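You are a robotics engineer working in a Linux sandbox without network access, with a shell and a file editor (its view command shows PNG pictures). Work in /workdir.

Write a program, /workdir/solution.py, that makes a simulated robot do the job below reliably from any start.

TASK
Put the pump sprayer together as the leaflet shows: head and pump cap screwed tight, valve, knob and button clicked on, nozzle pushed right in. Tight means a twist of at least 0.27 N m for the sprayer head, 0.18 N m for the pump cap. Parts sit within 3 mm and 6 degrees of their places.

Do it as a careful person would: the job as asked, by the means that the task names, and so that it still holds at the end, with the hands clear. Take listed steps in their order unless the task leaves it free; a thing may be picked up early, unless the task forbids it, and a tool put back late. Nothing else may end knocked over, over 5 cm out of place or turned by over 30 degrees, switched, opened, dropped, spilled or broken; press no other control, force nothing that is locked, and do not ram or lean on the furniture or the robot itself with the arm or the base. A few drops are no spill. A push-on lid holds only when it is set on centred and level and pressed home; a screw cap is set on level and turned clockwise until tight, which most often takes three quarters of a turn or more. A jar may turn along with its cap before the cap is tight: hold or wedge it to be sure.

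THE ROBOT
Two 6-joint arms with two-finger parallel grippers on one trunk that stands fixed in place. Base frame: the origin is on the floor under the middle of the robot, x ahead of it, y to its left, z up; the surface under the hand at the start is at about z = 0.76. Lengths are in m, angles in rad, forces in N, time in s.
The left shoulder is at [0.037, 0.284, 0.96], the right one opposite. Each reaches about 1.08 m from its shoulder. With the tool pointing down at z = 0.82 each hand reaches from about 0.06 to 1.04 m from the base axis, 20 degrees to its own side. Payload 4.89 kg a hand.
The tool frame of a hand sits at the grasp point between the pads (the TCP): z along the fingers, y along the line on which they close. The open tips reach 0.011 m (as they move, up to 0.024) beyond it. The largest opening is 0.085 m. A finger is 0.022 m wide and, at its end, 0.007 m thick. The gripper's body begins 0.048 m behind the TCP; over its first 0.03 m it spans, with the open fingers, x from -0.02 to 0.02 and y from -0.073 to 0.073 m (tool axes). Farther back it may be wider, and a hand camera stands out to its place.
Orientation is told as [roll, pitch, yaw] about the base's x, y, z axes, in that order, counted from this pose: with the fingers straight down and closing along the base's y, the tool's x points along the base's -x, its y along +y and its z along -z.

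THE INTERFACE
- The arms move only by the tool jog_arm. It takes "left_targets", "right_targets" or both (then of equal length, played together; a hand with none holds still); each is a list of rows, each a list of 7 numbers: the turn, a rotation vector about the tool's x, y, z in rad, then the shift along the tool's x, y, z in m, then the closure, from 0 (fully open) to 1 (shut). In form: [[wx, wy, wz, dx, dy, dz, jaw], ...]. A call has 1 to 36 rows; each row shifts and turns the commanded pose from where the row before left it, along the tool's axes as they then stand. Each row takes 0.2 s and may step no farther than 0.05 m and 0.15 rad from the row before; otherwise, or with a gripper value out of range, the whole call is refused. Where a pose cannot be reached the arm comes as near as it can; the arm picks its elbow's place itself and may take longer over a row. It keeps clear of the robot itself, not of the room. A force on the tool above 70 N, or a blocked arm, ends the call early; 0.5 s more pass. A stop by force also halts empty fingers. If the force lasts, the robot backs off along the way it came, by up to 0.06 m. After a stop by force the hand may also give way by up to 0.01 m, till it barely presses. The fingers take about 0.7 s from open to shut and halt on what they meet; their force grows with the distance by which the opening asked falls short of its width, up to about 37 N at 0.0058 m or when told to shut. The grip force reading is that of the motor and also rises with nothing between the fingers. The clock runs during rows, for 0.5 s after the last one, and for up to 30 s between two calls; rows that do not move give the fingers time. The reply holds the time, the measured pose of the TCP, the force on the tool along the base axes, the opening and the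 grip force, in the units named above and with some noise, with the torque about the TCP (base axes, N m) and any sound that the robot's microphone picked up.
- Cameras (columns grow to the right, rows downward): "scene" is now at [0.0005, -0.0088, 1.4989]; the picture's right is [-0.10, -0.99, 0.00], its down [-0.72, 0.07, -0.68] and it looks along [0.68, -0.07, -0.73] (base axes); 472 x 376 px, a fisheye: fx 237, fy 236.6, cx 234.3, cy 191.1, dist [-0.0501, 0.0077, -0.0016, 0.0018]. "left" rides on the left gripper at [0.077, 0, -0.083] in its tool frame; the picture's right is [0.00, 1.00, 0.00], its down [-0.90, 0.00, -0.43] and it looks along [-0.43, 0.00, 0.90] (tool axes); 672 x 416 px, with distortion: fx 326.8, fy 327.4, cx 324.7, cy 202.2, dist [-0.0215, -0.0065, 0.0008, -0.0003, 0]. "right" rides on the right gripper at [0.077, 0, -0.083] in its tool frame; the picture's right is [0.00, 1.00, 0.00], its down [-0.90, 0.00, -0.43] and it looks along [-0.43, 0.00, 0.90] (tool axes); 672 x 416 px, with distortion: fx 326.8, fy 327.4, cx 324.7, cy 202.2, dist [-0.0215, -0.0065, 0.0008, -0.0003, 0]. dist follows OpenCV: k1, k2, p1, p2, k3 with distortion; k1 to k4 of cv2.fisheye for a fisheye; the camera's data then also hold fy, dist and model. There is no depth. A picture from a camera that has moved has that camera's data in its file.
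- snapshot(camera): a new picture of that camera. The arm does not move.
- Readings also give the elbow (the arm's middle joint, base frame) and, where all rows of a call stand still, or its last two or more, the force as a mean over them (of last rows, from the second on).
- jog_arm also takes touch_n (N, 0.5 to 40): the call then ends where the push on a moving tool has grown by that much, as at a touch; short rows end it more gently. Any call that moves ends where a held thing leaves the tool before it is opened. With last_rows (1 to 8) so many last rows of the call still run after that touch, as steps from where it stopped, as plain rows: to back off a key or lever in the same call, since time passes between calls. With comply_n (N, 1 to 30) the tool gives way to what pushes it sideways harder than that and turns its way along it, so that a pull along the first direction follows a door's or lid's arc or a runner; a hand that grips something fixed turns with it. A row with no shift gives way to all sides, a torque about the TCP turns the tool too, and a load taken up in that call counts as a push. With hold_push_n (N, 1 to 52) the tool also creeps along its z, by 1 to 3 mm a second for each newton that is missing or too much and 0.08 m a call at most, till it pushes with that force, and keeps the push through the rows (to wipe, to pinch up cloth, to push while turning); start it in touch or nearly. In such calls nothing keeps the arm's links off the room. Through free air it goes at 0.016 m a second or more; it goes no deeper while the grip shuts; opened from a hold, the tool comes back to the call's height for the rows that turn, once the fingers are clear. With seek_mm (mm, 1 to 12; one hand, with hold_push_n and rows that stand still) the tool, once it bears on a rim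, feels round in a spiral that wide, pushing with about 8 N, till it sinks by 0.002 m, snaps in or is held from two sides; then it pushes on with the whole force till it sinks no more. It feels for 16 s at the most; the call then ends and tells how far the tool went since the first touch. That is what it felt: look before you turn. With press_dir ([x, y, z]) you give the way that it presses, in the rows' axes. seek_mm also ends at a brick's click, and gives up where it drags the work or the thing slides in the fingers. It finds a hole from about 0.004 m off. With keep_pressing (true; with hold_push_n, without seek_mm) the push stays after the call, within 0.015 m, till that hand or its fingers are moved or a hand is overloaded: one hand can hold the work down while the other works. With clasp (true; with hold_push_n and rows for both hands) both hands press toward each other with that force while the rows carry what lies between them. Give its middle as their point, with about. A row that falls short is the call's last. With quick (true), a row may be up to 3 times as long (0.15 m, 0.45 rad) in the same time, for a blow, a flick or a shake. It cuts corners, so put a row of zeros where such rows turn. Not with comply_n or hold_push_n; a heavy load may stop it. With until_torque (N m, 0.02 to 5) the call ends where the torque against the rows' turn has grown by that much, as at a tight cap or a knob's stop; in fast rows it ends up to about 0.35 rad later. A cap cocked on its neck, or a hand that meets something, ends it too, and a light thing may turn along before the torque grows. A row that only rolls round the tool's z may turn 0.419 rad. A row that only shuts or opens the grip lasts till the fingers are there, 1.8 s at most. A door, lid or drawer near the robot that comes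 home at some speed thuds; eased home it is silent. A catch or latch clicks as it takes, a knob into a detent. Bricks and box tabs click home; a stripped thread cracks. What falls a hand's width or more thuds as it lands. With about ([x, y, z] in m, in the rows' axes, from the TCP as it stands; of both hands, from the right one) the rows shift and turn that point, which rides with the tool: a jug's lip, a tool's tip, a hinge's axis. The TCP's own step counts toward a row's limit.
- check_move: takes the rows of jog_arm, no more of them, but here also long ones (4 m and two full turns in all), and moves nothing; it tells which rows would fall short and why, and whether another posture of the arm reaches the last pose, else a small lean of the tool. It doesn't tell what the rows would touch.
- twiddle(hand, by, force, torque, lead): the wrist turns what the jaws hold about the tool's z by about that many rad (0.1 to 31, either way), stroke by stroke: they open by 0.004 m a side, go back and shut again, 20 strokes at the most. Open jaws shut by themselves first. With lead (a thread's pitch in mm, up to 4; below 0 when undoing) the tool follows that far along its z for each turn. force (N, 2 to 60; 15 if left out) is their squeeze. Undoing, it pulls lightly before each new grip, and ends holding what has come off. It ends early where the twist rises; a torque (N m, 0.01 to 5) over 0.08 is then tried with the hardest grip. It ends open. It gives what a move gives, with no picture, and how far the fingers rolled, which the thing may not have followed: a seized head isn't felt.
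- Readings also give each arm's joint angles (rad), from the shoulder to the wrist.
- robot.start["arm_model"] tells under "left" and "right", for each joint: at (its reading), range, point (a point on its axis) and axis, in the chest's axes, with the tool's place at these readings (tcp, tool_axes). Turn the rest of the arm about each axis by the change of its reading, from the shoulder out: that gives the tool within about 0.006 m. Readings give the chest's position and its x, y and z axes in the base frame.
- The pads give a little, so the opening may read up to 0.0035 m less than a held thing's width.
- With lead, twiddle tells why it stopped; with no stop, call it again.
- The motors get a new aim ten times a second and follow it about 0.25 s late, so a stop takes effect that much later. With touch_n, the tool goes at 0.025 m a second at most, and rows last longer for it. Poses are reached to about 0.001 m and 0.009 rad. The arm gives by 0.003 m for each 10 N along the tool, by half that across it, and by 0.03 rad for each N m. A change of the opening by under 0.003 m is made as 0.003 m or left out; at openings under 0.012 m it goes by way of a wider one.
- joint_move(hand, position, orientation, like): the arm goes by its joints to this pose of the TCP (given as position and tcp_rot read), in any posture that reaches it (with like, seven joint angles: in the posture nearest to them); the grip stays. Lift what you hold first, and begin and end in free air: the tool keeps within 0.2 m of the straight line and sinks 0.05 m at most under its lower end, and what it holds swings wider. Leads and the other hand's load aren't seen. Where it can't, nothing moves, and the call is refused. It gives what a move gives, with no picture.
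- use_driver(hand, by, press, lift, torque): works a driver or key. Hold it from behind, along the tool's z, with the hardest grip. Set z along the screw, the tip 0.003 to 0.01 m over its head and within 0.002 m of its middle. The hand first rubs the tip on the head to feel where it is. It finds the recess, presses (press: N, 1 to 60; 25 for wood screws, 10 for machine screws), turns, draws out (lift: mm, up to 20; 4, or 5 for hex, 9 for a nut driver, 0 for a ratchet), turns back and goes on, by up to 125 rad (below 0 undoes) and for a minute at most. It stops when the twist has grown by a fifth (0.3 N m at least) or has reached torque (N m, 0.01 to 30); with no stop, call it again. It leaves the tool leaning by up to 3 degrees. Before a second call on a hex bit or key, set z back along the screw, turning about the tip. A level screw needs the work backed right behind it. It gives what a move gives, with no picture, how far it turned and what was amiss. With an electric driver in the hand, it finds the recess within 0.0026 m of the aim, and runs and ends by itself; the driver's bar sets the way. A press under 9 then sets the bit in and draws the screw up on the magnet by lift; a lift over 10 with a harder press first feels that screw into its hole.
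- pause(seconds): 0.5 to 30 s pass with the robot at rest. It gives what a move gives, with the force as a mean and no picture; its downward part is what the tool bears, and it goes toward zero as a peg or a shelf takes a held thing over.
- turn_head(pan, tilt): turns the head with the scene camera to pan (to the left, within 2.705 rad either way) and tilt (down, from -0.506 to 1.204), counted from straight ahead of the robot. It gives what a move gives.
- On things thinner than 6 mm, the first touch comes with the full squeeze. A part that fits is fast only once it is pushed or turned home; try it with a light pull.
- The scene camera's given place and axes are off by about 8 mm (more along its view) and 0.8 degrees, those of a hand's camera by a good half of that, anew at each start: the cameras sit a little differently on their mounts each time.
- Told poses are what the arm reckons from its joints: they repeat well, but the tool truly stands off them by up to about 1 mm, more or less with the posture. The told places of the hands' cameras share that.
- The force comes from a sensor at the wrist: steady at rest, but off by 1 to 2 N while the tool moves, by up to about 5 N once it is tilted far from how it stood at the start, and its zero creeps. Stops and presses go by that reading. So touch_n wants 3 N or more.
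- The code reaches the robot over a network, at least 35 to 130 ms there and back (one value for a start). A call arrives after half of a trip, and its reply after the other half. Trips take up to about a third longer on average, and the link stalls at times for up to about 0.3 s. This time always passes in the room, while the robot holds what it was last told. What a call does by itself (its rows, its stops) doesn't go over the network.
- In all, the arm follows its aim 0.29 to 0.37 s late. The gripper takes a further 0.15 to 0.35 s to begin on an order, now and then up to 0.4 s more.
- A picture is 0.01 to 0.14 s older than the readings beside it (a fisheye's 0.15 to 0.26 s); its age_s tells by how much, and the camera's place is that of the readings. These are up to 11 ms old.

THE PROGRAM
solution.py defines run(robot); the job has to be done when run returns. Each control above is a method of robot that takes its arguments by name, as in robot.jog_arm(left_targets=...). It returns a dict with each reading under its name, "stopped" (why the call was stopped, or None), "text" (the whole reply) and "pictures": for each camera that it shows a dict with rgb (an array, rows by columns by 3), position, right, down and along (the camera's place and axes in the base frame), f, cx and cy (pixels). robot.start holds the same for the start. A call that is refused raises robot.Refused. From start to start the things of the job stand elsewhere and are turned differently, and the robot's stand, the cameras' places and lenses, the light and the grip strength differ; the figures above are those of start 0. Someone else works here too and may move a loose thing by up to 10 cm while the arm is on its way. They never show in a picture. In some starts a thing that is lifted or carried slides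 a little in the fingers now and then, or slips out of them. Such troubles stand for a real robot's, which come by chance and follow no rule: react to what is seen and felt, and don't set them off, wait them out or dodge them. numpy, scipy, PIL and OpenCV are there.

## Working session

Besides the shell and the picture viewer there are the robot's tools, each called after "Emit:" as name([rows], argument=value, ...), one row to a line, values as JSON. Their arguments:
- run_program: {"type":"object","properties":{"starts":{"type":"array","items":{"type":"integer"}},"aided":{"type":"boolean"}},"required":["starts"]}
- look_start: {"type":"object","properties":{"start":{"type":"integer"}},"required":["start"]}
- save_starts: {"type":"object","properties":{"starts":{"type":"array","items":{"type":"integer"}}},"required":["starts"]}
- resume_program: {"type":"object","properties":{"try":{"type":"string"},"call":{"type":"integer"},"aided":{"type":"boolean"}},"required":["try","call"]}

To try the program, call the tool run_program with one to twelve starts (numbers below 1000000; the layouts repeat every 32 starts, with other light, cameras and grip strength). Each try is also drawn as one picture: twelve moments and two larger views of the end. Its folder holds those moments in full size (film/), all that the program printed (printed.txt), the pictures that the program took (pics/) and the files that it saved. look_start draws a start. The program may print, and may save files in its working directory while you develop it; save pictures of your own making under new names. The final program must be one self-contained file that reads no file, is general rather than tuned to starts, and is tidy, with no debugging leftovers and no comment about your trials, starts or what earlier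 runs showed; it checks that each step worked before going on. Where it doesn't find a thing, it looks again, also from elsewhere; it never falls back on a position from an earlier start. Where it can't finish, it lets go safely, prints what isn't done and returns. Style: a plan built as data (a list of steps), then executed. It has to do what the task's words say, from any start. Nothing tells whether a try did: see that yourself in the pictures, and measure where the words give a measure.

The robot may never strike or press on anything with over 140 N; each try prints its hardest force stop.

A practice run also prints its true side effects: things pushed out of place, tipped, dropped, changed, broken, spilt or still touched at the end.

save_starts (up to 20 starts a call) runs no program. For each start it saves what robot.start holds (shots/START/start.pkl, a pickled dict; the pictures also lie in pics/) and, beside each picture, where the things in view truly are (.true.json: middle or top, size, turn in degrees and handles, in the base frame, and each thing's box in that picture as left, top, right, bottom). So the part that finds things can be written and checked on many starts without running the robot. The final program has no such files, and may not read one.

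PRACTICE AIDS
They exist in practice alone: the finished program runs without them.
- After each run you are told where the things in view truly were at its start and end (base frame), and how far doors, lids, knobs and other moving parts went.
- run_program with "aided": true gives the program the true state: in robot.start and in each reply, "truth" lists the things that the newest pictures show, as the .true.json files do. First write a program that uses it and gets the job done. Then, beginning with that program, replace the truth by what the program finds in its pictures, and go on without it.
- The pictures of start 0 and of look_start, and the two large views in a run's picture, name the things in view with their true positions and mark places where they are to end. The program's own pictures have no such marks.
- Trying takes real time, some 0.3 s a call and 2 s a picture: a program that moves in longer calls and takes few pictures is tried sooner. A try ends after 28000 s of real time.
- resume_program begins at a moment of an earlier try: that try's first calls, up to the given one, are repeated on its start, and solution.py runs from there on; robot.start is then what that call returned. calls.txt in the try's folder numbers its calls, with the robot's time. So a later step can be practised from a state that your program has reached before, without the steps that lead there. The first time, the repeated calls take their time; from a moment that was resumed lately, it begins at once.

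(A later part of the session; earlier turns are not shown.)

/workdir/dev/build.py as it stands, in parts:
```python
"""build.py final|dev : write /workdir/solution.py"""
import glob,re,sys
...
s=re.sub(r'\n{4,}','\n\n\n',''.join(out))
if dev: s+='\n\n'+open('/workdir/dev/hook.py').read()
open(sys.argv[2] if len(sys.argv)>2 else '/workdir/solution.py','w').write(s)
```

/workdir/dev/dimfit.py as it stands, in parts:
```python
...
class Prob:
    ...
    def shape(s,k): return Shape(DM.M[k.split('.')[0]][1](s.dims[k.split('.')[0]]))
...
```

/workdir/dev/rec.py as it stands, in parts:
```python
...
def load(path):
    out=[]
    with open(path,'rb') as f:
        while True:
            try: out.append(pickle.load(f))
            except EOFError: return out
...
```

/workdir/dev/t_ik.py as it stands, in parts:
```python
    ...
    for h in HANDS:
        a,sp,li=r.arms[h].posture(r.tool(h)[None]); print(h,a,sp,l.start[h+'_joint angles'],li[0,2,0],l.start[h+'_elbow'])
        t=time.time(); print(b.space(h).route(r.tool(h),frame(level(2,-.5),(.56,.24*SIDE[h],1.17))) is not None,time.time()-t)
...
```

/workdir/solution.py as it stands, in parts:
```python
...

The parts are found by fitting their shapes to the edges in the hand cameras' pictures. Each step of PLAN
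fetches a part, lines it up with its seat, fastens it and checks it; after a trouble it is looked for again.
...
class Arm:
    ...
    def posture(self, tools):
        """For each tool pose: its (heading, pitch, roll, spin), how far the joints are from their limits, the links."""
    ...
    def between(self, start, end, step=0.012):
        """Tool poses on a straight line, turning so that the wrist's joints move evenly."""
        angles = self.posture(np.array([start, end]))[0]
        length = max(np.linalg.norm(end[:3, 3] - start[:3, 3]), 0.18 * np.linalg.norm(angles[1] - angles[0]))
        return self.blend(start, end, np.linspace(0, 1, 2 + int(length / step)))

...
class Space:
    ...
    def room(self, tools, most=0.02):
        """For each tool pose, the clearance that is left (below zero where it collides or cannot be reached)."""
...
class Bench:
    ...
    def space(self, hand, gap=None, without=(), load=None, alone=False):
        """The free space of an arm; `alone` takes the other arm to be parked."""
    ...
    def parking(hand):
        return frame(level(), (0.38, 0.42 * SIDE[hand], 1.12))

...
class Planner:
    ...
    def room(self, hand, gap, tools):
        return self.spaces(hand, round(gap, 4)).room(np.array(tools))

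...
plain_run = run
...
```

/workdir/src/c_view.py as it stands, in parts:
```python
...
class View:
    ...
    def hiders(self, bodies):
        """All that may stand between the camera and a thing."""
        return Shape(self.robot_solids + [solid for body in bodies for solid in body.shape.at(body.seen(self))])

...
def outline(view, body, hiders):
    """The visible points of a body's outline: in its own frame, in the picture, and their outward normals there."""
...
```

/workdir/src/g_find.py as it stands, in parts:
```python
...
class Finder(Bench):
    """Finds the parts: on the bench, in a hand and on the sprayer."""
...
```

```bash
cd /workdir; cat runs/025_start32/log.txt | cut -c1-260; tail -5 runs/025_start32/calls.txt | cut -c1-300
```

```text
  26   50   refit nozzle 12 0.74/994
  26   50   refit rod 12 0.79/357
  26   50  search head 0.66/2376 [[-1.  -0.2 -0.1]
 [ 0.7 -0.4  0.8]]
  26   50  search knob 0.87/1141 [[ 0.   0.   1. ]
 [ 0.5 -0.4  0.8]]
  26   50  search button 0.84/725 [[0.  0.  1. ]
 [0.5 0.1 0.8]]
  26   50  search valve 0.80/769 [[-1.   0.2  0. ]
 [ 0.6  0.1  0.8]]
  26   50  search cap 0.70/954 [[-0.   0.   1. ]
 [ 0.5 -0.2  0.8]]
  26   50  search barrel 0.73/640 [[ 1.  -0.   0. ]
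 [ 0.7  0.3  0.8]]
  26   50 ===== click the valve on
  31   91   refit valve 2 0.84/133
  31   91   refit valve 2 0.84/133 0.49/149 0.45/151 0.84/133 0.84/133 0.41/141 0.33/152 0.36/151 0.40/157 0.37/167
  31   91   refit valve 2 0.84/133
  31   91   refit valve 2 0.83/132 0.84/133
  31   91  lies valve [568.4  75.3 776.4] tilt 90.0
  31   91  grasp valve left w 16+18 slant 75 cost 2.84 short 0 1
  33   96   refit valve 1 0.88/94
  33   96   refit valve 3 0.90/223
  35  101  gripped valve gap 16.0 [ 0.1 -0.1  0.1] [ 0.4  0.  -0.8] [-0.5 -0.2  1.2] None
  37  103   refit valve 1 0.85/49 0.86/55
  37  103  in hand valve [-1.6  7.  -1.2 -0.6  0.3  0.6]
  39  110   refit valve 1 0.75/50 0.78/57
  39  110  in hand valve [ 0.3  6.1  0.1 -0.6 -0.1  0.6]
  45  121   refit valve 3 0.75/134 0.74/132
  45  121  measure valve [ 1.5  3.9  0.4  0.4 -0.3 -0.5] [ 4.6 -1.2  1.3  0.4 -0.3 -1.3]
  47  124  set on valve [7.4 0.4 0.3] goal 6.5 [-0.1 -0.1  1. ] stopped in row 3 (left hand): the force on the tool changed 
  48  126  push 12 [-0.5  0.1 -0.7] [ 0.6  0.2 12.6] []
  49  128  push 17 [-0.6 -0.1 -1.6] [-1.7  1.4 17.4] []
  50  130  push 22 [-0.7  0.  -2.6] [-1.6  1.4 21.3] []
  51  132  push 27 [-0.8 -0.2 -3.6] [-1.3  1.6 26.1] []
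  58  150   refit valve 2 0.86/115 0.85/115
  58  150  inspect valve [4.3 0.7 3.2]
  61  157  push 21 [ 0.   0.2 -0.4] [-3.6 -2.4 20.8] []
  62  159  push 31 [-0.9  0.5 -4.4] [-7.7 -3.2 31.4] ['snap']
  67  168   refit valve 2 0.86/135 0.86/135
  67  168  inspect valve [0.9 0.  0.2]
  67  168 ===== screw the head tight
  71  176   refit head 2 0.66/827
  71  176  lies head [ 709.2 -367.7  796.5] tilt 93.0
  71  176  grasp head right w 17+18 slant 45 cost 2.27 short 8 1
  73  181   refit head 1 0.63/405
  73  181   refit head 3 0.65/1226
  75  186  gripped head gap 18.1 [-0.3  0.2  0.3] [-0.   0.1 -0.2] [-0.9 -1.2  2.5] None
  77  189   refit head 1 0.59/207 0.60/208
  77  189   refit head 1 0.59/207 0.59/208 0.37/206 0.17/223 0.11/336 0.15/252 0.16/303 0.12/380 0.11/351 0.13/180 0.19/220 0.31/216 0.15/227
  77  189  in hand head [-17.7  -3.3  -3.9   0.1   0.4  -1.3]
  79  194   refit head 1 0.56/210 0.57/210
  79  194   refit head 1 0.57/210 0.57/210 0.49/216 0.33/248 0.25/280 0.14/286 0.20/270 0.20/300 0.21/288 0.18/200 0.16/201 0.12/183 0.10/223
  79  194  in hand head [-1.7 10.6 -1.9  0.8  0.6 -0.9]
  85  203   refit head 3 0.58/936 0.55/966
  85  203  measure head [17.7 38.3 17.4  0.4 -0.5  1.1] [-0.4 -2.6  1.4 -0.  -0.1  0.2]
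  87  207  set on head [11.1  0.7  0.1] goal 7.5 [ 0.8 -0.2 -1.1] stopped in row 3 (right hand): the force on the tool changed
  88  224  seek head pan, tilt: [-0.375, 0.808] None
  89  225  set on head [9.9 2.4 2. ] goal 7.5 [1.4 0.4 0. ] stopped in row 3 (right hand): the force on the tool changed
  93  230 TROUBLE head no free way for the right arm | None []
  97  240 TROUBLE head no free way for the right arm | None []
 101  250 TROUBLE head no free way for the right arm | None []
 105  260 TROUBLE head no free way for the right arm | None []
 109  269 TROUBLE head no free way for the right arm | None []
 113  279 TROUBLE head no free way for the right arm | None []
 115  284 END real 363 s cpu 43
 115  284 TRUTH pump barrel [0.651, 0.325, 0.78] 88.0 88
 115  284 TRUTH piston rod [0.695, 0.26, 0.835] -90.0 0
 115  284 TRUTH spray nozzle [0.584, 0.232, 0.786] 180.0 90
 115  284 TRUTH relief valve [0.64, -0.049, 0.888] -179.0 0
 115  284 TRUTH sprayer head [0.679, -0.061, 0.91] -98.0 0
 115  284 TRUTH pump cap [0.546, -0.234, 0.78] 132.0 0
 115  284 TRUTH pump knob [0.516, -0.357, 0.783] -155.0 0
 115  284 TRUTH thumb button [0.524, 0.129, 0.775] -136.0 0
 115  284 TRUTH sprayer leaflet [0.937, -0.413, 0.893] -93.0 0
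 115  284 TRUTH sprayer tank [0.68, -0.05, 0.84] -90.0 0
 115  284 TRUTH sprayer board [0.635, -0.05, 0.816] -90.0 0
 115  284 TRUTH microfibre cloth [0.928, -0.001, 0.775] None None
 115  284 TRUTH spray head [1.077, 0.026, 0.89] -178.0 0
 115  284 TRUTH tray [0.963, -0.035, 0.772] -90.0 0
 115  284 TRUTH spray bottle [1.079, 0.026, 0.853] -178.0 0
111 274.9 s jog_arm
112 278.9 s jog_arm
113 279.0 s snapshot
114 283.6 s jog_arm
115 284.5 s jog_arm
```

View /workdir/runs/025_start32/film.png

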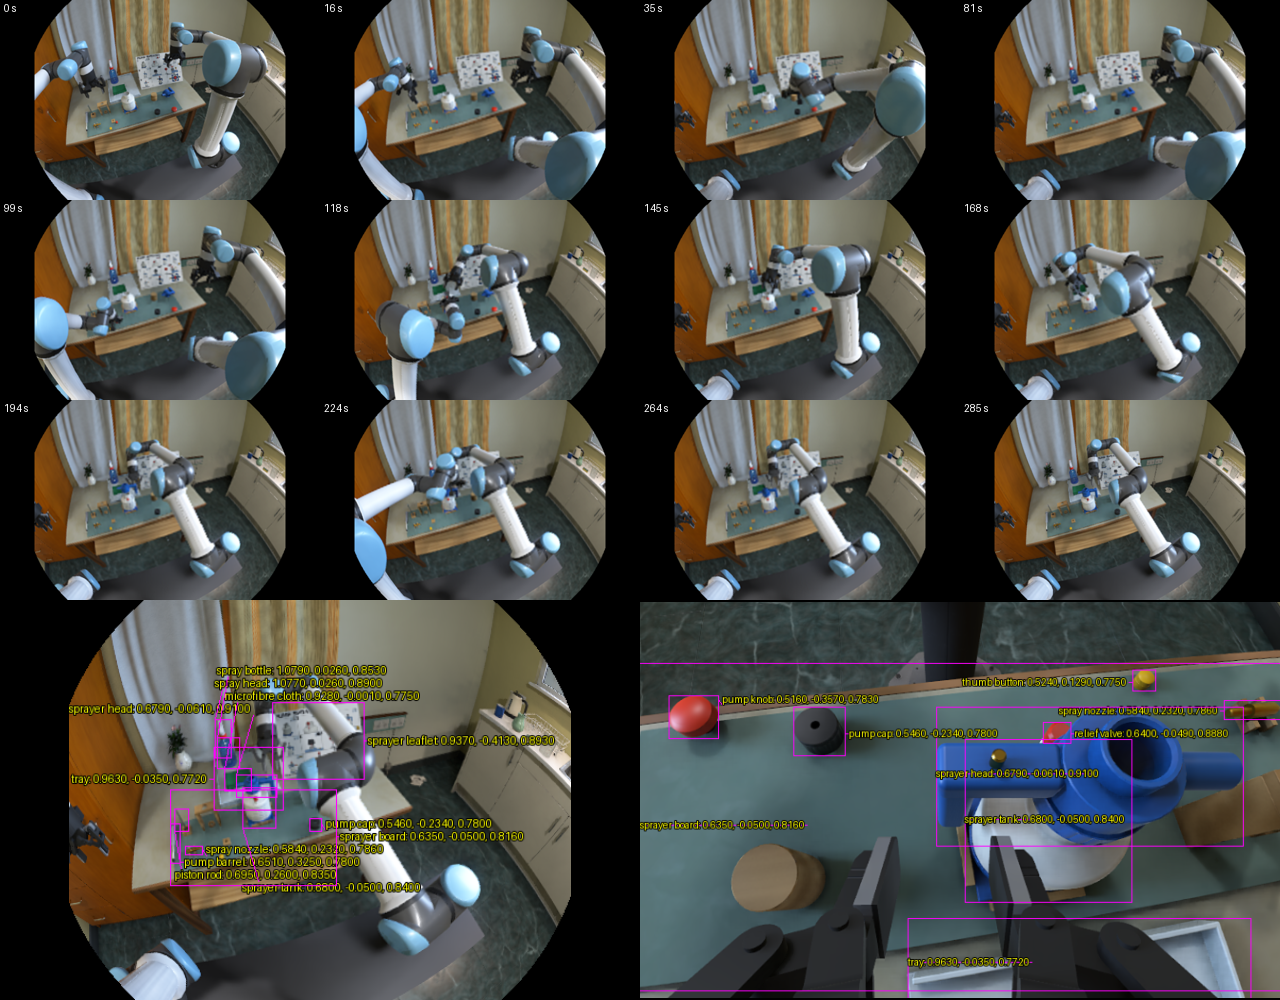

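```bash
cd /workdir
cat > dev/replay.py <<'EOF'
"""Replay a recorded try offline: job, link = replay(folder, upto) ; the code comes from the try's own copy or solution.py"""
import sys, pickle, cv2, numpy as np, importlib.util, glob, os
np.set_printoptions(precision=1, suppress=True, linewidth=220)
class Stop(BaseException): pass
def records(folder):
    f = open(folder + '/rec.pkl', 'rb'); out = []
    while True:
        try: out.append(pickle.load(f))
        except Exception: return out
def decode(r):
    r = dict(r); r['pictures'] = {c: dict(p, rgb=cv2.imdecode(p['rgb'], 1)) for c, p in r['pictures'].items()}; return r
class Link:
    class Refused(Exception): pass
    def __init__(s, folder, upto):
        s.rec = records(folder); s.start = decode(s.rec[0][2]); s.n = 0; s.upto = upto; s.clock = 0
    def __getattr__(s, name):
        def call(**k):
            if s.n >= s.upto or s.n + 1 >= len(s.rec): raise Stop
            n, kk, r = s.rec[s.n + 1]
            if n != name or set(k) != set(kk): print('DIVERGED at', s.n, name, n, list(k), list(kk)); raise Stop
            s.n += 1; s.clock = r.get('clock', s.clock); return decode(r)
        return call
def module(path):
    spec = importlib.util.spec_from_file_location('sol', path); m = importlib.util.module_from_spec(spec); sys.modules['sol'] = m; spec.loader.exec_module(m); return m
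def replay(folder, upto, path=None, quiet=True):
    own = glob.glob(folder + '/*.py')
    m = module(path or (own[0] if own else '/workdir/solution.py')); link = Link(folder, upto); jobs = []
    def note(*w):
        if w[0] == '=====': jobs.append(w[2]); w = w[:2]
        if not quiet: print(link.n, *w)
    m.note = note
    try: m.plain_run(link)
    except Stop: pass
    return m, jobs[0] if jobs else None, link
EOF
ls runs/025_start32; ls runs/025_start32/pics | head -5; du -sh runs/025_start32 runs; df -h /workdir | tail -1
cat > /tmp/t1.py <<'EOF'
import sys; sys.path.insert(0,'/workdir/dev')
from replay import *
m, job, link = replay('/workdir/runs/025_start32', 93)
r = job.robot
for h in m.HANDS:
    print(h, r.aims[h][:3,3]*1e3, np.degrees(r.arms[h].posture(r.aims[h][None])[0]), r.arms[h].posture(r.aims[h][None])[1], job.space(h).room(r.aims[h][None])*1e3, r.reading[h+'_joint angles'])
print(r.arms['right'].limits)
sp = job.space('right'); goal = job.parking('right'); start = r.aims['right']
tools = sp.arm.between(start, goal); print(sp.room(tools)*1e3); print(np.degrees(sp.arm.posture(tools)[0][:,3]))
for i in range(86,94): print(i, link.rec[i][0], {k:(len(v) if isinstance(v,list) else v) for k,v in link.rec[i][1].items()})
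print(link.rec[88][2]['text'])
EOF
time python /tmp/t1.py
```

```text
calls.txt
ck_26.txt
ck_67.txt
film
film.png
log.txt
pics
printed.txt
rec.pkl
solution.py
000_left.json
000_left.png
000_right.json
000_right.png
000_scene.json
34M	runs/025_start32
2.3G	runs
/dev/vda        252G  4.1G   78G   5% /
screw the head tight: no free way for the right arm
left [ 634.2  -58.2 1034. ] [[-32.1 -27.6   8.1  15.1]] [1.1] [20.] [0.56, 0.429, 0.0, 1.525, 2.438, 1.714, 0.265]
right [ 704.7 -127.6  929.9] [[  9.1  43.   12.6 -11.3]] [0.1] [2.5] [0.159, 1.103, 0.0, 0.419, 0.771, 1.351, 0.197]
[[-3.   3. ]
 [-1.7  2. ]
 [ 0.   0. ]
 [ 0.   2.9]
 [-1.2  4.8]
 [-3.   3. ]
 [-3.1  3.1]]
[ 2.5 -2.3 -6.4 -7.6 -5.3  2.9 11.2 19.3 18.  16.9 18.4 20.  20.  20.  20.  20.  20.  20.  20.  20.  20.  20.  20.  20.  20.  20.  20.  20.  20.  20.  20.  20.  20.  20.  20.  20.  20.  20.  20.  20.  20. ]
[-11.3 -10.7 -10.1  -9.5  -8.9  -8.2  -7.6  -7.   -6.4  -5.7  -5.1  -4.5  -3.8  -3.1  -2.5  -1.8  -1.1  -0.4   0.3   1.1   1.8   2.6   3.4   4.3   5.1   6.    6.9   7.9   8.8   9.9  10.9  12.   13.2  14.4  15.7  17.   18.4  19.8  21.4  23.   24.7]
86 jog_arm {'right_targets': 4, 'touch_n': 5}
87 jog_arm {'right_targets': 3, 'touch_n': 5}
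88 jog_arm {'right_targets': 6, 'hold_push_n': 8, 'press_dir': 3, 'seek_mm': 3}
89 jog_arm {'right_targets': 3, 'touch_n': 5}
90 jog_arm {'right_targets': 3}
91 jog_arm {'right_targets': 4}
92 jog_arm {'left_targets': 4}
93 snapshot {'camera': 'left'}
clock: 224.3
left_position: [0.5932, -0.0994, 1.0256]
left_tcp_rot: [0.001, -0.503, -0.262]
left_ft_force: [-0.2, 0.4, 0.4]
left_mean force: [-0.47, 0.32, 0.54]
left_ft_torque: [-0.07, 0.0, 0.0]
left_finger_gap: 0.0851
left_finger_force: 0.0
left_joint angles: [0.651, 0.44, 0.0, 1.531, 2.44, 1.756, 0.346]
left_elbow: [0.2, 0.305, 1.3451]
right_position: [0.684, -0.1242, 0.9086]
right_tcp_rot: [0.032, 0.777, -0.108]
right_ft_force: [0.0, -0.4, 6.3]
right_mean force: [0.78, -1.37, 6.42]
right_ft_torque: [0.05, 0.47, 0.02]
right_finger_gap: 0.0181
right_finger_force: 42.7
right_joint angles: [0.168, 1.021, 0.0, 0.634, 0.902, 1.349, 0.201]
right_elbow: [0.416, -0.3531, 1.1819]
right joints allow a turn about the tool's z of: [2.793, -3.142]
the right tool went since the first touch: [0.0012, -0.0018, -0.0008]
chest position: [-0.0001, 0.0001, 0.9601]
chest axes: [[1.0, 0.0, 0.0002], [0.0, 1.0, 0.0], [-0.0002, 0.0, 1.0]]
head pan, tilt: [-0.375, 0.808]
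real	0m43.543s
user	1m9.454s
sys	0m2.044s
```

```bash
cd /workdir; cat dev/data.py; cat > dev/calls.py <<'EOF'
import sys; sys.path.insert(0,'/workdir/dev')
from replay import *
rec = records(sys.argv[1]); a, b = int(sys.argv[2]), int(sys.argv[3])
for i in range(a, min(b + 1, len(rec))):
    n, k, r = rec[i]
    if n == 'snapshot': print(i, 'snapshot', k['camera']); continue
    h = 'left' if 'left_targets' in k else 'right'
    rows = np.array(k.get(h + '_targets', [[0] * 7]))
    print(i, '%.0f' % r['clock'], h[0], len(rows), {x: (np.round(v, 2).tolist()) for x, v in k.items() if 'targets' not in x}, 'p', np.array(r[h + '_position']) * 1e3, 'r', np.degrees(r[h + '_tcp_rot']), 'F', np.array(r[h + '_ft_force']), 'T', r[h + '_ft_torque'], 'gap %.1f' % (r[h + '_finger_gap'] * 1e3), (r['stopped'] or '')[:90], [l for l in r['text'].split('\n') if 'heard' in l or 'first touch' in l] or '')
EOF
python dev/calls.py runs/025_start32 74 92; python dev/calls.py runs/025_start32 45 63
```

```text
import sys,glob,pickle,re,time
sys.path[:0]=['/workdir/src','/workdir/dev']
from c_view import *
np.set_printoptions(precision=2,suppress=True,linewidth=200)
FILES={int(re.search(r'start(\d+)',f).group(1)):f for f in sorted(glob.glob('/workdir/runs/*/survey.pkl'))}
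def load(s):
    views,board,T,start=pickle.load(open(FILES[s],'rb'))
    for v in views: v.rgb=v.rgb.astype(np.float32); v.maps={}; v.robot_solids=[q for q in v.robot_solids if np.linalg.norm(q.pose[:3,3]-v.told[:3,3])>.02]
    return views,board,T,start
def draw(view,bodies,others=(),scale=1):
    im=cv2.resize(view.rgb[...,::-1].astype(np.uint8),None,fx=scale,fy=scale,interpolation=cv2.INTER_CUBIC)
    for b in bodies:
        _,px,_,_=outline(view,b,view.hiders([o for o in (*bodies,*others) if o is not b]))
        for p in px:
            q=np.round((p+.5)*scale-.5).astype(int)
            im[q[1],q[0]]=(255,0,255) if b.colour in('blue','black',None,'grey') else (255,255,0)
    return im
def sheet(ims,cols,out):
    h=max(i.shape[0] for i in ims);w=max(i.shape[1] for i in ims)
    M=np.zeros(((len(ims)+cols-1)//cols*h,cols*w,3),np.uint8)
    for k,i in enumerate(ims): M[k//cols*h:k//cols*h+i.shape[0],k%cols*w:k%cols*w+i.shape[1]]=i
    cv2.imwrite(out,M)

def calibrated(s):
    import os
    f=f'/tmp/cal{s}.pkl'
    views,pose,T,start=load(s)
    board=Body(BOARD,pose); tank=Body(TANK,pose@TANK_PLACE)
    if os.path.exists(f):
        board.pose,tank.pose,offs,mounts=pickle.load(open(f,'rb'))
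        for v,o,m in zip(views,offs,mounts): v.offset=o; v.camera.mount=m
    else:
        flat=[.002,.002,.03,.01,.01,.0005]
        fit(views,[(board,flat)],[tank],(20,14,10),slack=3*MM)
        tank.pose=board.pose@TANK_PLACE
        for v in views: v.offset*=0
        fit(views,[(board,flat),(tank,[.001,.001,.02,.003,.003,.0005])],[],(12,8,5,3,2,2),calibrate=True,slack=.3*MM)
        pickle.dump((board.pose,tank.pose,[v.offset for v in views],[v.camera.mount for v in views]),open(f,'wb'))
    return views,board,tank,T
74 185 r 8 {'touch_n': 8} p [ 718.4 -439.6  790.9] r [ 23.  -45.5  -4.5] F [-0.7 -1.3  2.4] T [0.08, 0.2, 0.07] gap 35.2  
75 186 r 3 {} p [ 718.3 -439.6  790.9] r [ 23.1 -45.5  -4.5] F [-0.9 -1.2  2.5] T [0.08, 0.2, 0.07] gap 18.1  
76 189 r 5 {'touch_n': 15} p [ 718.5 -439.3  835.7] r [ 23.  -45.6  -4.5] F [-1.5 -0.7  1. ] T [0.04, 0.07, -0.05] gap 18.1  
77 snapshot right
78 194 r 16 {} p [ 683.6 -123.   948.1] r [ -1.3  45.6 -10.5] F [ 1.  -0.4 -1.4] T [-0.05, 0.12, 0.04] gap 18.1  
79 snapshot right
80 197 r 4 {'touch_n': 5} p [ 683.1 -123.1  927.8] r [ -1.5  45.1 -10.6] F [ 0.5  0.2 -1.2] T [-0.14, 0.07, 0.09] gap 18.1  
81 snapshot right
82 201 l 17 {} p [581.7 -96.8 957.3] r [ -0.1 -57.3 -14.9] F [-0.8  0.9  0.5] T [-0.06, 0.05, -0.03] gap 85.1  
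83 snapshot left
84 203 l 6 {} p [ 593.4  -99.3 1025.6] r [  0.  -28.8 -15. ] F [-0.6 -0.3  0.2] T [0.02, -0.05, 0.06] gap 85.1  
85 snapshot left
86 205 r 4 {'touch_n': 5} p [ 683.9 -122.9  919.9] r [ 0.5 42.7 -8.7] F [ 0.9 -0.3 -1.8] T [-0.08, 0.16, 0.04] gap 18.1  
87 207 r 3 {'touch_n': 5} p [ 683.6 -122.6  911.5] r [ 0.5 42.7 -8.7] F [ 0.8 -0.2 -1.1] T [-0.06, 0.11, 0.05] gap 18.1 stopped in row 3 (right hand): the force on the tool changed by as much as was asked; the  
88 224 r 6 {'hold_push_n': 8, 'press_dir': [-0.68, -0.01, 0.74], 'seek_mm': 3} p [ 684.  -124.2  908.6] r [ 1.8 44.5 -6.2] F [ 0.  -0.4  6.3] T [0.05, 0.47, 0.02] gap 18.1  ['the right tool went since the first touch: [0.0012, -0.0018, -0.0008]']
89 225 r 3 {'touch_n': 5} p [ 684.  -124.3  908.7] r [ 1.8 44.5 -6.5] F [1.4 0.4 0. ] T [-0.1, 0.09, 0.05] gap 18.1 stopped in row 3 (right hand): the force on the tool changed by as much as was asked; the  
90 227 r 3 {} p [ 684.  -124.4  908.8] r [ 1.8 44.5 -6.5] F [ 0.6  0.2 -0.9] T [-0.07, 0.11, 0.09] gap 35.9  
91 229 r 4 {} p [ 704.4 -127.5  929.3] r [ 1.8 44.5 -6.5] F [ 0.5  0.  -1.1] T [-0.06, 0.15, 0.04] gap 35.9  
92 230 l 4 {} p [ 634.  -58. 1034.] r [  0.  -28.8 -15. ] F [-0.9 -0.3  0.3] T [0.02, -0.1, 0.07] gap 85.1  
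45 snapshot right
46 123 l 4 {'touch_n': 5} p [622.2 -50.7 915.5] r [   0.2   74.1 -178.5] F [-0.9  0.2  1. ] T [-0.01, 0.16, 0.06] gap 16.0  
47 124 l 3 {'touch_n': 5} p [622.4 -50.8 912.1] r [   0.2   74.  -178.5] F [-0.1 -0.1  1. ] T [0.0, 0.14, 0.11] gap 16.0 stopped in row 3 (left hand): the force on the tool changed by as much as was asked; the c 
48 126 l 6 {'hold_push_n': 12.0, 'press_dir': [-0.96, -0.0, 0.28]} p [621.9 -50.7 911.4] r [   1.    74.7 -177.7] F [ 0.6  0.2 12.6] T [-0.01, -0.05, 0.07] gap 16.0  
49 128 l 6 {'hold_push_n': 17.0, 'press_dir': [-0.96, -0.01, 0.26]} p [621.8 -50.9 910.5] r [   1.2   74.9 -177.4] F [-1.7  1.4 17.4] T [0.02, -0.13, 0.04] gap 16.0  
50 130 l 6 {'hold_push_n': 22.0, 'press_dir': [-0.97, -0.01, 0.26]} p [621.7 -50.8 909.5] r [   1.7   75.1 -176.9] F [-1.6  1.4 21.3] T [0.02, -0.2, 0.07] gap 16.0  
51 132 l 6 {'hold_push_n': 27.0, 'press_dir': [-0.97, -0.01, 0.26]} p [621.6 -51.  908.5] r [   2.1   75.4 -176.5] F [-1.3  1.6 26.1] T [0.03, -0.23, 0.07] gap 16.0  
52 134 l 3 {} p [621.7 -51.  908.6] r [   2.    75.5 -176.6] F [-0.7  0.2  1.1] T [0.0, 0.18, 0.04] gap 34.4  
53 136 l 6 {} p [569.  -51.8 912.8] r [  -0.5   74.  -179. ] F [-0.4  0.1  0.4] T [0.01, 0.09, 0.07] gap 34.4  
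54 138 r 6 {} p [646.4 -60.9 973.2] r [  0.1 -28.6 119.7] F [ 0.4 -0.8  0.4] T [0.06, 0.05, 0.03] gap 85.1  
55 snapshot right
56 146 l 31 {} p [ 381.8  420.8 1118.8] r [-0.3 -0.2 -0.1] F [-0.5 -0.4  0.3] T [0.06, -0.09, 0.01] gap 34.4  
57 150 r 17 {} p [598.4 -75.3 957.5] r [  0.6 -57.3  29.5] F [-0.4 -0.7  2.7] T [-0.02, 0.31, 0.0] gap 85.1  
58 snapshot right
59 153 r 11 {} p [641.8 -50.5 957.2] r [ 0.1 -0.2  0.3] F [-0.9 -0.5 -0.1] T [0.05, -0.13, 0.02] gap 0.0  
60 155 r 7 {'touch_n': 5} p [642.2 -50.7 925.9] r [ 0.1 -0.3  0.3] F [-0.3 -0.7  1.2] T [0.11, 0.02, 0.02] gap 0.0 stopped in row 7 (right hand): the force on the tool changed by as much as was asked; the  
61 157 r 6 {'hold_push_n': 20.8, 'press_dir': [0.01, 0.0, 1.0]} p [642.2 -50.5 925.5] r [ 0.2 -0.3  0.3] F [-3.6 -2.4 20.8] T [0.08, 0.18, 0.0] gap 0.0  
62 159 r 6 {'hold_push_n': 31.2, 'press_dir': [0.01, -0.0, 1.0]} p [641.3 -50.2 921.5] r [ 0.1 -0.3  0.4] F [-7.7 -3.2 31.4] T [-0.05, 0.25, 0.04] gap 0.0  ['heard: snap']
63 161 r 5 {} p [642.3 -50.7 943. ] r [ 0.1 -0.1  0.4] F [-0.3  0.2 -0.2] T [-0.03, -0.04, 0.01] gap 0.0  
```

```bash
cd /workdir; cat >> dev/replay.py <<'EOF'
def overlay(m, view, bodies, others=(), scale=2, crop=None):
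    im = cv2.resize(view.rgb[..., ::-1].astype(np.uint8), None, fx=scale, fy=scale, interpolation=cv2.INTER_CUBIC); allpx = []
    for k, b in enumerate(bodies):
        px = m.outline(view, b, view.hiders([o for o in (*bodies, *others) if o is not b]))[1]
        if k == 0: allpx = px
        for p in px:
            q = np.round((p + .5) * scale - .5).astype(int); im[q[1], q[0]] = (255, 0, 255) if b.colour in ('blue', 'black', None, 'grey') else (255, 255, 0)
    if crop and len(allpx):
        c = (allpx.min(0) + allpx.max(0)) / 2 * scale; h = np.array(crop) // 2
        c = np.clip(c, h, np.array(im.shape[1::-1]) - h).astype(int); im = im[c[1] - h[1]:c[1] + h[1], c[0] - h[0]:c[0] + h[0]]
    return im
def sheet(ims, cols, out):
    h = max(i.shape[0] for i in ims); w = max(i.shape[1] for i in ims); M = np.zeros(((len(ims) + cols - 1) // cols * h, cols * w, 3), np.uint8)
    for k, i in enumerate(ims): M[k // cols * h:k // cols * h + i.shape[0], k % cols * w:k % cols * w + i.shape[1]] = i
    cv2.imwrite(out, M)
def replay_fits(folder, upto, path=None):
    """Replay, keeping each refit: list of (call, name, views, bodies after it)."""
    import copy
    own = glob.glob(folder + '/*.py'); m = module(path or own[0]); link = Link(folder, upto); fits = []; jobs = []
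    plain = m.Finder.refit
    def refit(self, views, name, trials, *a, **k):
        before = {n: copy.copy(b) for n, b in self.bodies.items()}
        r = plain(self, views, name, trials, *a, **k)
        fits.append(dict(call=link.n, name=name, views=[copy.copy(v) for v in views], before=before, bodies={n: copy.copy(b) for n, b in self.bodies.items()}, share=r.share, args=(trials, a, k))); return r
    m.Finder.refit = refit
    m.note = lambda *w: jobs.append(w[2]) if w[0] == '=====' else None
    try: m.plain_run(link)
    except Stop: pass
    return m, jobs[0] if jobs else None, fits
def show(m, f, scale=2, crop=(640, 500), also=()):
    b = f['bodies']; main = [b[n] for n in (f['name'], *also)]
    return [overlay(m, v, main, [x for x in b.values() if all(x is not y for y in main)], scale, crop) for v in f['views']]
EOF
cat > /tmp/t2.py <<'EOF'
import sys; sys.path.insert(0,'/workdir/dev')
from replay import *
m, job, fits = replay_fits('/workdir/runs/025_start32', 86)
ims = []
for f in fits:
    if f['name']=='head' and (f['call']==85 or f['call']==73 and len(f['views'])==3): ims += show(m, f, 2, (660,520), also=('tank',) if f['call']==85 else ())
sheet(ims, 3, '/tmp/o.png')
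EOF
python /tmp/t2.py
```

```text
(no output)
```

View /tmp/o.png

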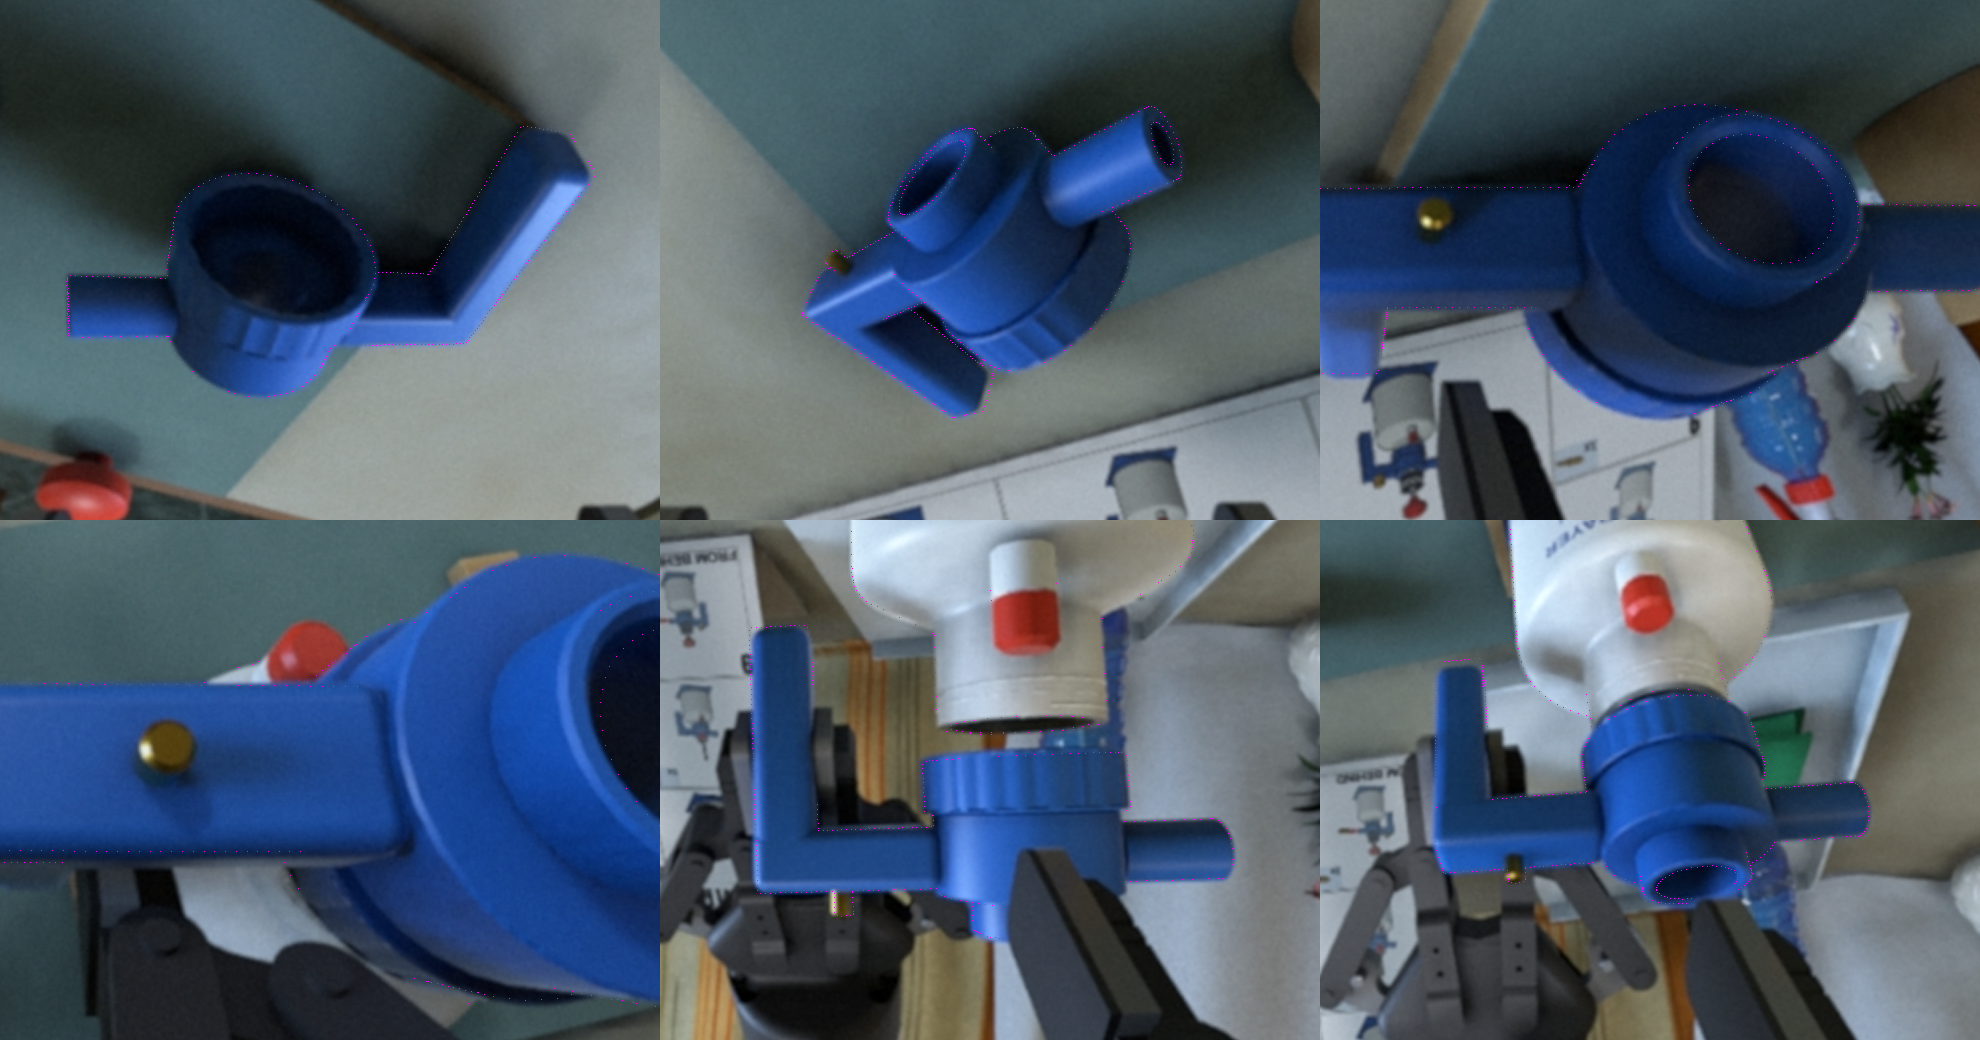

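```bash
cd /workdir; cat dev/dimfit.py | head -120; cat dev/dimfit_models.py | head -40; cat dev/ed.py dev/build.py
```

```text
import sys,json,glob,pickle,os
sys.path[:0]=['/workdir/src','/workdir/dev']
from old_view import *
import dimfit_models as DM
from scipy.optimize import least_squares
CAM=frame(np.array([[0,1,0],[-.9027,0,-.4303],[-.4303,0,.9027]]).T,[.077,0,-.083])
def load(f):
    j=json.load(open(f[:-4]+'.json')); j['rgb']=cv2.imread(f)[:,:,::-1]
    v=View(j,'left' if 'left' in f else 'right',None,.085); v.tool=v.told@inverse(CAM); v.name=f; return v
def outline(v,shape,pose,others,spacing=.002,inner=False):
    eye=apply(inverse(pose),v.camera[:3,3])
    idx,spots,tan=[np.concatenate(a) for a in zip(shape.creases(spacing),shape.limbs(eye,spacing))]
    P=shape.surface(idx,spots); uv=v.project(apply(pose,P))
    k=v.covers(uv,6); idx,spots,tan,P,uv=idx[k],spots[k],tan[k],P[k],uv[k]
    d=np.linalg.norm(P-eye,axis=1); ray=(P-eye)/d[:,None]
    k=shape.cast(eye,ray,.00012)>d-.0002; idx,spots,tan,P,uv,d,ray=[a[k] for a in (idx,spots,tan,P,uv,d,ray)]
    side=np.cross(ray,shape.outer(idx,tan)); k=np.linalg.norm(side,axis=1)>.25; side=unit(side)
    px=1/v.focal[0]
    a=shape.cast(eye,unit(ray+side*px*.6))-d>.012; b=shape.cast(eye,unit(ray-side*px*.6))-d>.012
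    side=np.where(b[:,None],-side,side); sil=a!=b
    k&=sil|shape.marked[idx]|(inner&shape.is_box[idx]&~a)
    if others is not None:
        for g in (-2.5,0,2.5):
            k&=others.cast(v.camera[:3,3],unit(ray+side*px*g)@pose[:3,:3].T,.0003)>d-.001
    idx,spots,P,uv,side,sil,tan=[a[k] for a in (idx,spots,P,uv,side,sil,tan)]
    t=unit(v.project(apply(pose,P+shape.outer(idx,tan)*1e-4))-uv); n=np.c_[-t[:,1],t[:,0]]
    n*=np.sign(np.sum(n*(v.project(apply(pose,P+side*1e-4))-uv),1))[:,None]
    return idx,spots,uv,n,sil
def edges(v,uv,n,reach):
    s=np.arange(-reach-1.5,reach+1.51,.5); t=np.c_[-n[:,1],n[:,0]]
    pr=sum(sample(v.rgb,uv[:,None]+s[None,:,None]*n[:,None]+o*t[:,None]) for o in (-1,0,1))/3
    g=np.linalg.norm(pr[:,4:]-pr[:,:-4],axis=2); s=s[2:-2]
    pk=(g[:,1:-1]>=g[:,:-2])&(g[:,1:-1]>g[:,2:])
    sc=pk*g[:,1:-1]*np.exp(-.5*(s[1:-1]/(.7*reach))**2)
    j=sc.argmax(1)+1; i=np.arange(len(j)); a,b,c=g[i,j-1],g[i,j],g[i,j+1]
    off=s[j]+.25*(a-c)/np.minimum(a-2*b+c,-1e-6)
    return off,b*(sc.max(1)>0)
FING=Shape(box((-13,13),(41,75),(-50,13))+box((-13,13),(-75,-41),(-50,13))+box((-22,22),(-75,75),(-80,-46)))
class Prob:
    def __init__(s,views,poses,free):
        s.views=views; s.poses=poses; s.dims={k:dict(DM.M[k][0]) for k in DM.M}; s.free=free
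        s.cal={'left':np.zeros(6),'right':np.zeros(6)}; s.dv=np.zeros((len(views),6))
    def shape(s,k): return Shape(DM.M[k.split('.')[0]][1](s.dims[k.split('.')[0]]))
    def setcams(s):
        for v,d in zip(s.views,s.dv):
            c=s.cal[v.hand]; v.camera=nudged(v.told@frame(turn(c[:3]),c[3:]),d)
    def measure(s,reach):
        s.setcams(); sh={k:s.shape(k) for k in s.poses}; obs=[]
        for vi,v in enumerate(s.views):
            for k in s.poses:
                oth=Shape(sum([sh[o].at(s.poses[o]) for o in s.poses if o!=k],[])+FING.at(v.tool))
                idx,spots,uv,n,sil=outline(v,sh[k],s.poses[k],oth,.004 if k=='plate' else .002,inner=False)
                if len(idx)<3: continue
                off,st=edges(v,uv,n,reach); g=st>10
                if g.sum(): obs.append((vi,k,idx[g],spots[g],uv[g]+off[g,None]*n[g],n[g],np.minimum(st[g]/35,1)))
        s.obs=obs
    def res(s,only=None):
        s.setcams(); sh={k:s.shape(k) for k in s.poses if only is None or k.split('.')[0]==only}
        return [np.sum((s.views[vi].project(apply(s.poses[k],sh[k].surface(idx,sp)))-m)*n,1) if k in sh else None for vi,k,idx,sp,m,n,w in s.obs]
    def step(s,scale,dims=True,prior=.5):
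        r0=s.res(); cols=[]; setters=[]; pri=[]
        def col(f,eps,only,pr,val=0):
            f(eps); r=s.res(only); f(-eps)
            cols.append(np.concatenate([(a-b)/eps if a is not None else b*0 for a,b in zip(r,r0)])); setters.append(f); pri.append((1/pr,val))
        for k,fr in s.free.items():
            for i in fr:
                def f(e,k=k,i=i): s.poses[k]=nudged(s.poses[k],np.eye(6)[i]*e)
                col(f,1e-5,k.split('.')[0],.02 if i<3 else .002)
        if dims:
          for k in {k.split('.')[0] for k in s.poses}:
            for n in s.dims[k]:
                def f(e,k=k,n=n): s.dims[k][n]+=e
                col(f,.01,k,prior)
        for h in {v.hand for v in s.views}:
            for i in range(6):
                def f(e,h=h,i=i): s.cal[h][i]+=e
                col(f,1e-5,None,.007 if i<3 else .004,s.cal[h][i])
        vid=np.concatenate([np.full(len(o[2]),o[0]) for o in s.obs]); r=np.concatenate(r0)
        for i in range(6):
            s.dv[:,i]+=1e-5; c=(np.concatenate(s.res())-r)/1e-5; s.dv[:,i]-=1e-5
            for vi in range(len(s.views)):
                def f(e,vi=vi,i=i): s.dv[vi,i]+=e
                cols.append(c*(vid==vi)); setters.append(f); pri.append((1/(.0003 if i<3 else .0001),s.dv[vi,i]))
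        J=np.array(cols).T; w0=np.concatenate([o[6] for o in s.obs]); pri=np.array(pri); x=np.zeros(J.shape[1])
        for it in range(6):
            e=r+J@x; w=w0/(1+(e/scale)**2)**2
            x=-np.linalg.solve((J.T*w)@J+np.diag(pri[:,0]**2),(J.T*w)@r+pri[:,0]**2*pri[:,1])
        for f,e in zip(setters,x): f(e)
        return np.median(np.abs(r+J@x))
    def draw(s,vi,sc=2,crop=None):
        s.setcams(); v=s.views[vi]; im=cv2.resize(np.clip(v.rgb[:,:,::-1]*1.4,0,255).astype(np.uint8),None,fx=sc,fy=sc,interpolation=cv2.INTER_CUBIC)
        sh={k:s.shape(k) for k in s.poses}
        for k in s.poses:
            oth=Shape(sum([sh[o].at(s.poses[o]) for o in s.poses if o!=k],[])+FING.at(v.tool))
            for p in outline(v,sh[k],s.poses[k],oth,.002)[2]:
                cv2.circle(im,tuple(int(x) for x in ((p+.5)*sc-.5)*16),12,(0,255,255),-1,cv2.LINE_AA,4)
        if crop: im=im[crop[1]*sc:crop[3]*sc,crop[0]*sc:crop[2]*sc]
        return im[::-1,::-1]
def lying(c,yaw,mid):
    a=np.array([math.cos(yaw),math.sin(yaw),0]); return frame(swing(Z,a),np.array(c)-a*mid)
if __name__=='__main__':
    views=[load(f) for f in sorted(glob.glob('runs/006_start4/pics/*t.png'))]
    poses={'plate':frame(origin=[.685,0,.768]),'board':frame(origin=[.685,0,.768]),'tank':frame(origin=[.73,0,.768]),'head':frame(origin=[.74,-.21,.8095]),'cap':frame(origin=[.589,-.14,.768]),
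      'knob':frame(origin=[.647,-.281,.768]),'button':frame(origin=[.601,.174,.768]),'rod':frame(origin=[.745,.31,.768]),
      'nozzle':lying([.634,.282,.786],math.pi/2,.0075),'barrel':lying([.638,.123,.78],math.radians(188),-.09),'valve':lying([.688,.172,.776],math.radians(16),.0015)}
    free={'board':[],'tank':[2,3,4],'head':[2,3,4,5],'cap':[3,4],'knob':[3,4],'button':[3,4],'rod':[3,4],'nozzle':[2,3,4,5],'barrel':range(6),'valve':[2,3,4,5]}
    p=Prob(views,poses,free)
    p.free={}
    for reach,sc in [(20,12),(16,10),(12,8),(10,6),(8,4),(6,3)]:
        p.measure(reach); print(p.step(sc,False))
    p.free=free
    for reach,sc in [(8,4),(6,3),(6,3),(5,2),(4,2),(4,1.5),(3,1),(3,1),(2,.7),(2,.7)]:
        p.measure(reach); print(p.step(sc,True))
    for k in p.dims: print(k,np.round(p.poses[k][:3,3]*1000,1),np.round(p.poses[k][:3,2],3),' '.join(f'{a}={b:.1f}' for a,b in p.dims[k].items()))
    print(np.round(p.dv.std(0)*1000,2))
    print(p.cal)
    pickle.dump(p,open('/tmp/p.pkl','wb'))
    cv2.imwrite('/tmp/a.png',np.vstack([np.hstack([p.draw(i,1) for i in r]) for r in [(2,4,12),(13,14,15),(18,22,23)]]))
from a_geom import *
H=math.pi/2
# name -> (dict of dims, builder)
def tank(d): return (box((-d['b'],d['b']),(-d['b'],d['b']),(0,d['bh']))+lathe((d['bh'],d['r']),(d['h1'],d['r']),(d['h2'],d['r2']),(d['h3'],d['r3']),(d['h3'],d['rn']),(d['hn'],d['rn']))
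   +hole(d['hn'],d['ri'])+lathe((100,d['vr']),(d['vh'],d['vr']),at=place(d['vx']))+hole(d['vh'],d['vi'],place(d['vx'])))
def head(d): return (lathe((0,d['rc']),(d['hc'],d['rc']),(d['hc'],d['rb']),(d['hb'],d['rb']),(d['hb'],d['rn']),(d['hn'],d['rn']))+hole(d['hn'],d['ri'])
   +lathe((20,d['rs']),(d['ls'],d['rs']),at=place(z=d['zs'],rotation=(-H,0,0)))+hole(d['ls'],d['si'],place(z=d['zs'],rotation=(-H,0,0)))
   +box((-d['w'],d['w']),(-d['y1'],-20),(d['z0'],d['z1']))+box((-d['w2'],d['w2']),(-d['y1'],-d['y0']),(d['zl'],d['z0']))
   +lathe((d['z1'],d['rp']),(d['hp'],d['rp']),at=place(y=-d['yp'])))
def barrel(d): return lathe((-d['l'],d['rt']),(-d['lt'],d['rt']),(-d['lt'],d['rd']),(-d['lc'],d['rd']),(-d['lc'],d['rc']),(-d['lb'],d['r']),(-d['lf'],d['r']),(-d['lf'],d['rf']),(0,d['rf']))+hole(0,d['ri'])
def rod(d): return lathe((0,9.5),(8,9.5),(8,d['r']),(d['l'],d['r']))
def cap(d): return lathe((0,d['r']),(d['h1'],d['r']),(d['h1'],d['r2']),(d['h'],d['r2']))+hole(d['h'],d['ri'])
def knob(d): return lathe((0,d['rs']),(d['h0'],d['rs']),(d['h0'],d['r0']),(d['h1'],d['r']),(d['h2'],d['r']),(d['h3'],d['r3']),(d['h'],3))
def button(d): return lathe((0,d['r']),(d['h1'],d['r']),(d['h'],d['r2']))
def valve(d): return lathe((-d['ls'],d['rs']-1),(-d['ls']+1,d['rs']),(0,d['rs']),(0,d['r']),(d['h'],d['r']))
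def nozzle(d): return lathe((-d['ls'],d['rs']-1),(-d['ls']+1,d['rs']),(0,d['rs']),(0,d['r']),(d['h1'],d['r']),(d['h'],d['rt']))
def board(d):
    s=lathe((0,d['pr']),(d['ph'],d['pr']),at=place(d['px'],d['py']))
    n0,n1,nl,nh,tx=d['n0'],d['n1'],d['nl'],d['nh'],d['tx']
    for g in (-1,1):
        s+=box((tx+g*n0,tx+g*n1),(-nl,nl),(0,nh))+box((tx-nl,tx+nl),(g*n0,g*n1),(0,nh))
    a=place(d['gx'],d['gy'])
    for g in (-1,1): s+=box((-d['gw'],d['gw']),(g*d['g0'],g*d['g1']),(0,d['gz']),a)
    s+=box((-d['gw'],d['gw']),(-d['g1'],d['g1']),(d['gz'],d['gh']),a)+hole(d['gh'],d['gr'],a)+lathe((0,d['rr']),(d['rh'],d['rr']),at=a)
    a=place(d['vx'],d['vy']); s+=box((-d['vw'],d['vw']),(-d['vw'],d['vw']),(0,d['vh']),a)+hole(d['vh'],d['vr'],a)
    a=place(d['kx'],d['ky']); s+=box((-d['kw'],d['kw']),(-d['kw'],d['kw']),(0,d['kh']),a)+hole(d['kh'],d['kr'],a)
    return s
M={'plate':({},lambda d:box((-125,125),(-380,380),(-8,0))),
'tank':(dict(b=52,bh=6,r=45,h1=98,h2=102,r2=43,h3=116,r3=24,rn=22,hn=145,ri=19,vr=7.5,vh=120,vx=-35,vi=4.5),tank),
'head':(dict(rc=29,hc=14,rb=26,hb=40,rn=16,hn=52,ri=13,rs=8.5,ls=56,zs=31,si=5,w=10,w2=10,y1=79,y0=65,z0=23,z1=39,zl=-41,rp=3,hp=47,yp=57),head),
'barrel':(dict(l=180,rt=5,lt=170,rd=3.5,lc=118,rc=5,lb=110,r=12.5,lf=8,rf=16,ri=10.5),barrel),
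'rod':(dict(r=3.2,l=135),rod),
'cap':(dict(r=21.3,h1=14,r2=21,h=24,ri=4.2),cap),
'knob':(dict(rs=8,h0=10,r0=12,h1=17,r=21,h2=25,h3=28.5,r3=13,h=30),knob),
'button':(dict(r=9.5,h1=13,h=15,r2=6),button),
'valve':(dict(ls=9,rs=4,r=8,h=12),valve),
'nozzle':(dict(ls=25,rs=4.5,r=8,h1=28,h=40,rt=3),nozzle),
'board':(dict(pr=21,ph=50,px=55,py=-210,tx=45,n0=53,n1=61,nl=38,nh=10,gx=60,gy=200,gw=20,g0=30,g1=38,gz=97,gh=105,gr=13,rr=13,rh=8,vx=-50,vy=150,vw=15,vh=12,vr=5,kx=60,ky=310,kw=18,kh=20,kr=10),board)}
def edit(path,*pairs):
    s=open(path).read()
    for a,b in pairs:
        assert s.count(a)==1,(path,a,s.count(a))
        s=s.replace(a,b)
    open(path,'w').write(s)
"""build.py final|dev : write /workdir/solution.py"""
import glob,re,sys
dev=sys.argv[1]=='dev'
out=['"""Puts the pump sprayer together, step by step as its leaflet shows.\n\nThe parts are found by fitting their shapes to the edges in the hand cameras\' pictures. Each step of PLAN\nfetches a part, lines it up with its seat, fastens it and checks it; after a trouble it is looked for again.\n"""\n']
for f in sorted(glob.glob('/workdir/src/[a-z]_*.py')):
    s=open(f).read()
    s=re.sub(r'^from [a-z]_\w+ import \*\n','',s)
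    if not dev: s=''.join(l for l in s.splitlines(True) if not l.rstrip().endswith('#DEV'))
    out.append(s)
s=re.sub(r'\n{4,}','\n\n\n',''.join(out))
if dev: s+='\n\n'+open('/workdir/dev/hook.py').read()
open(sys.argv[2] if len(sys.argv)>2 else '/workdir/solution.py','w').write(s)
```

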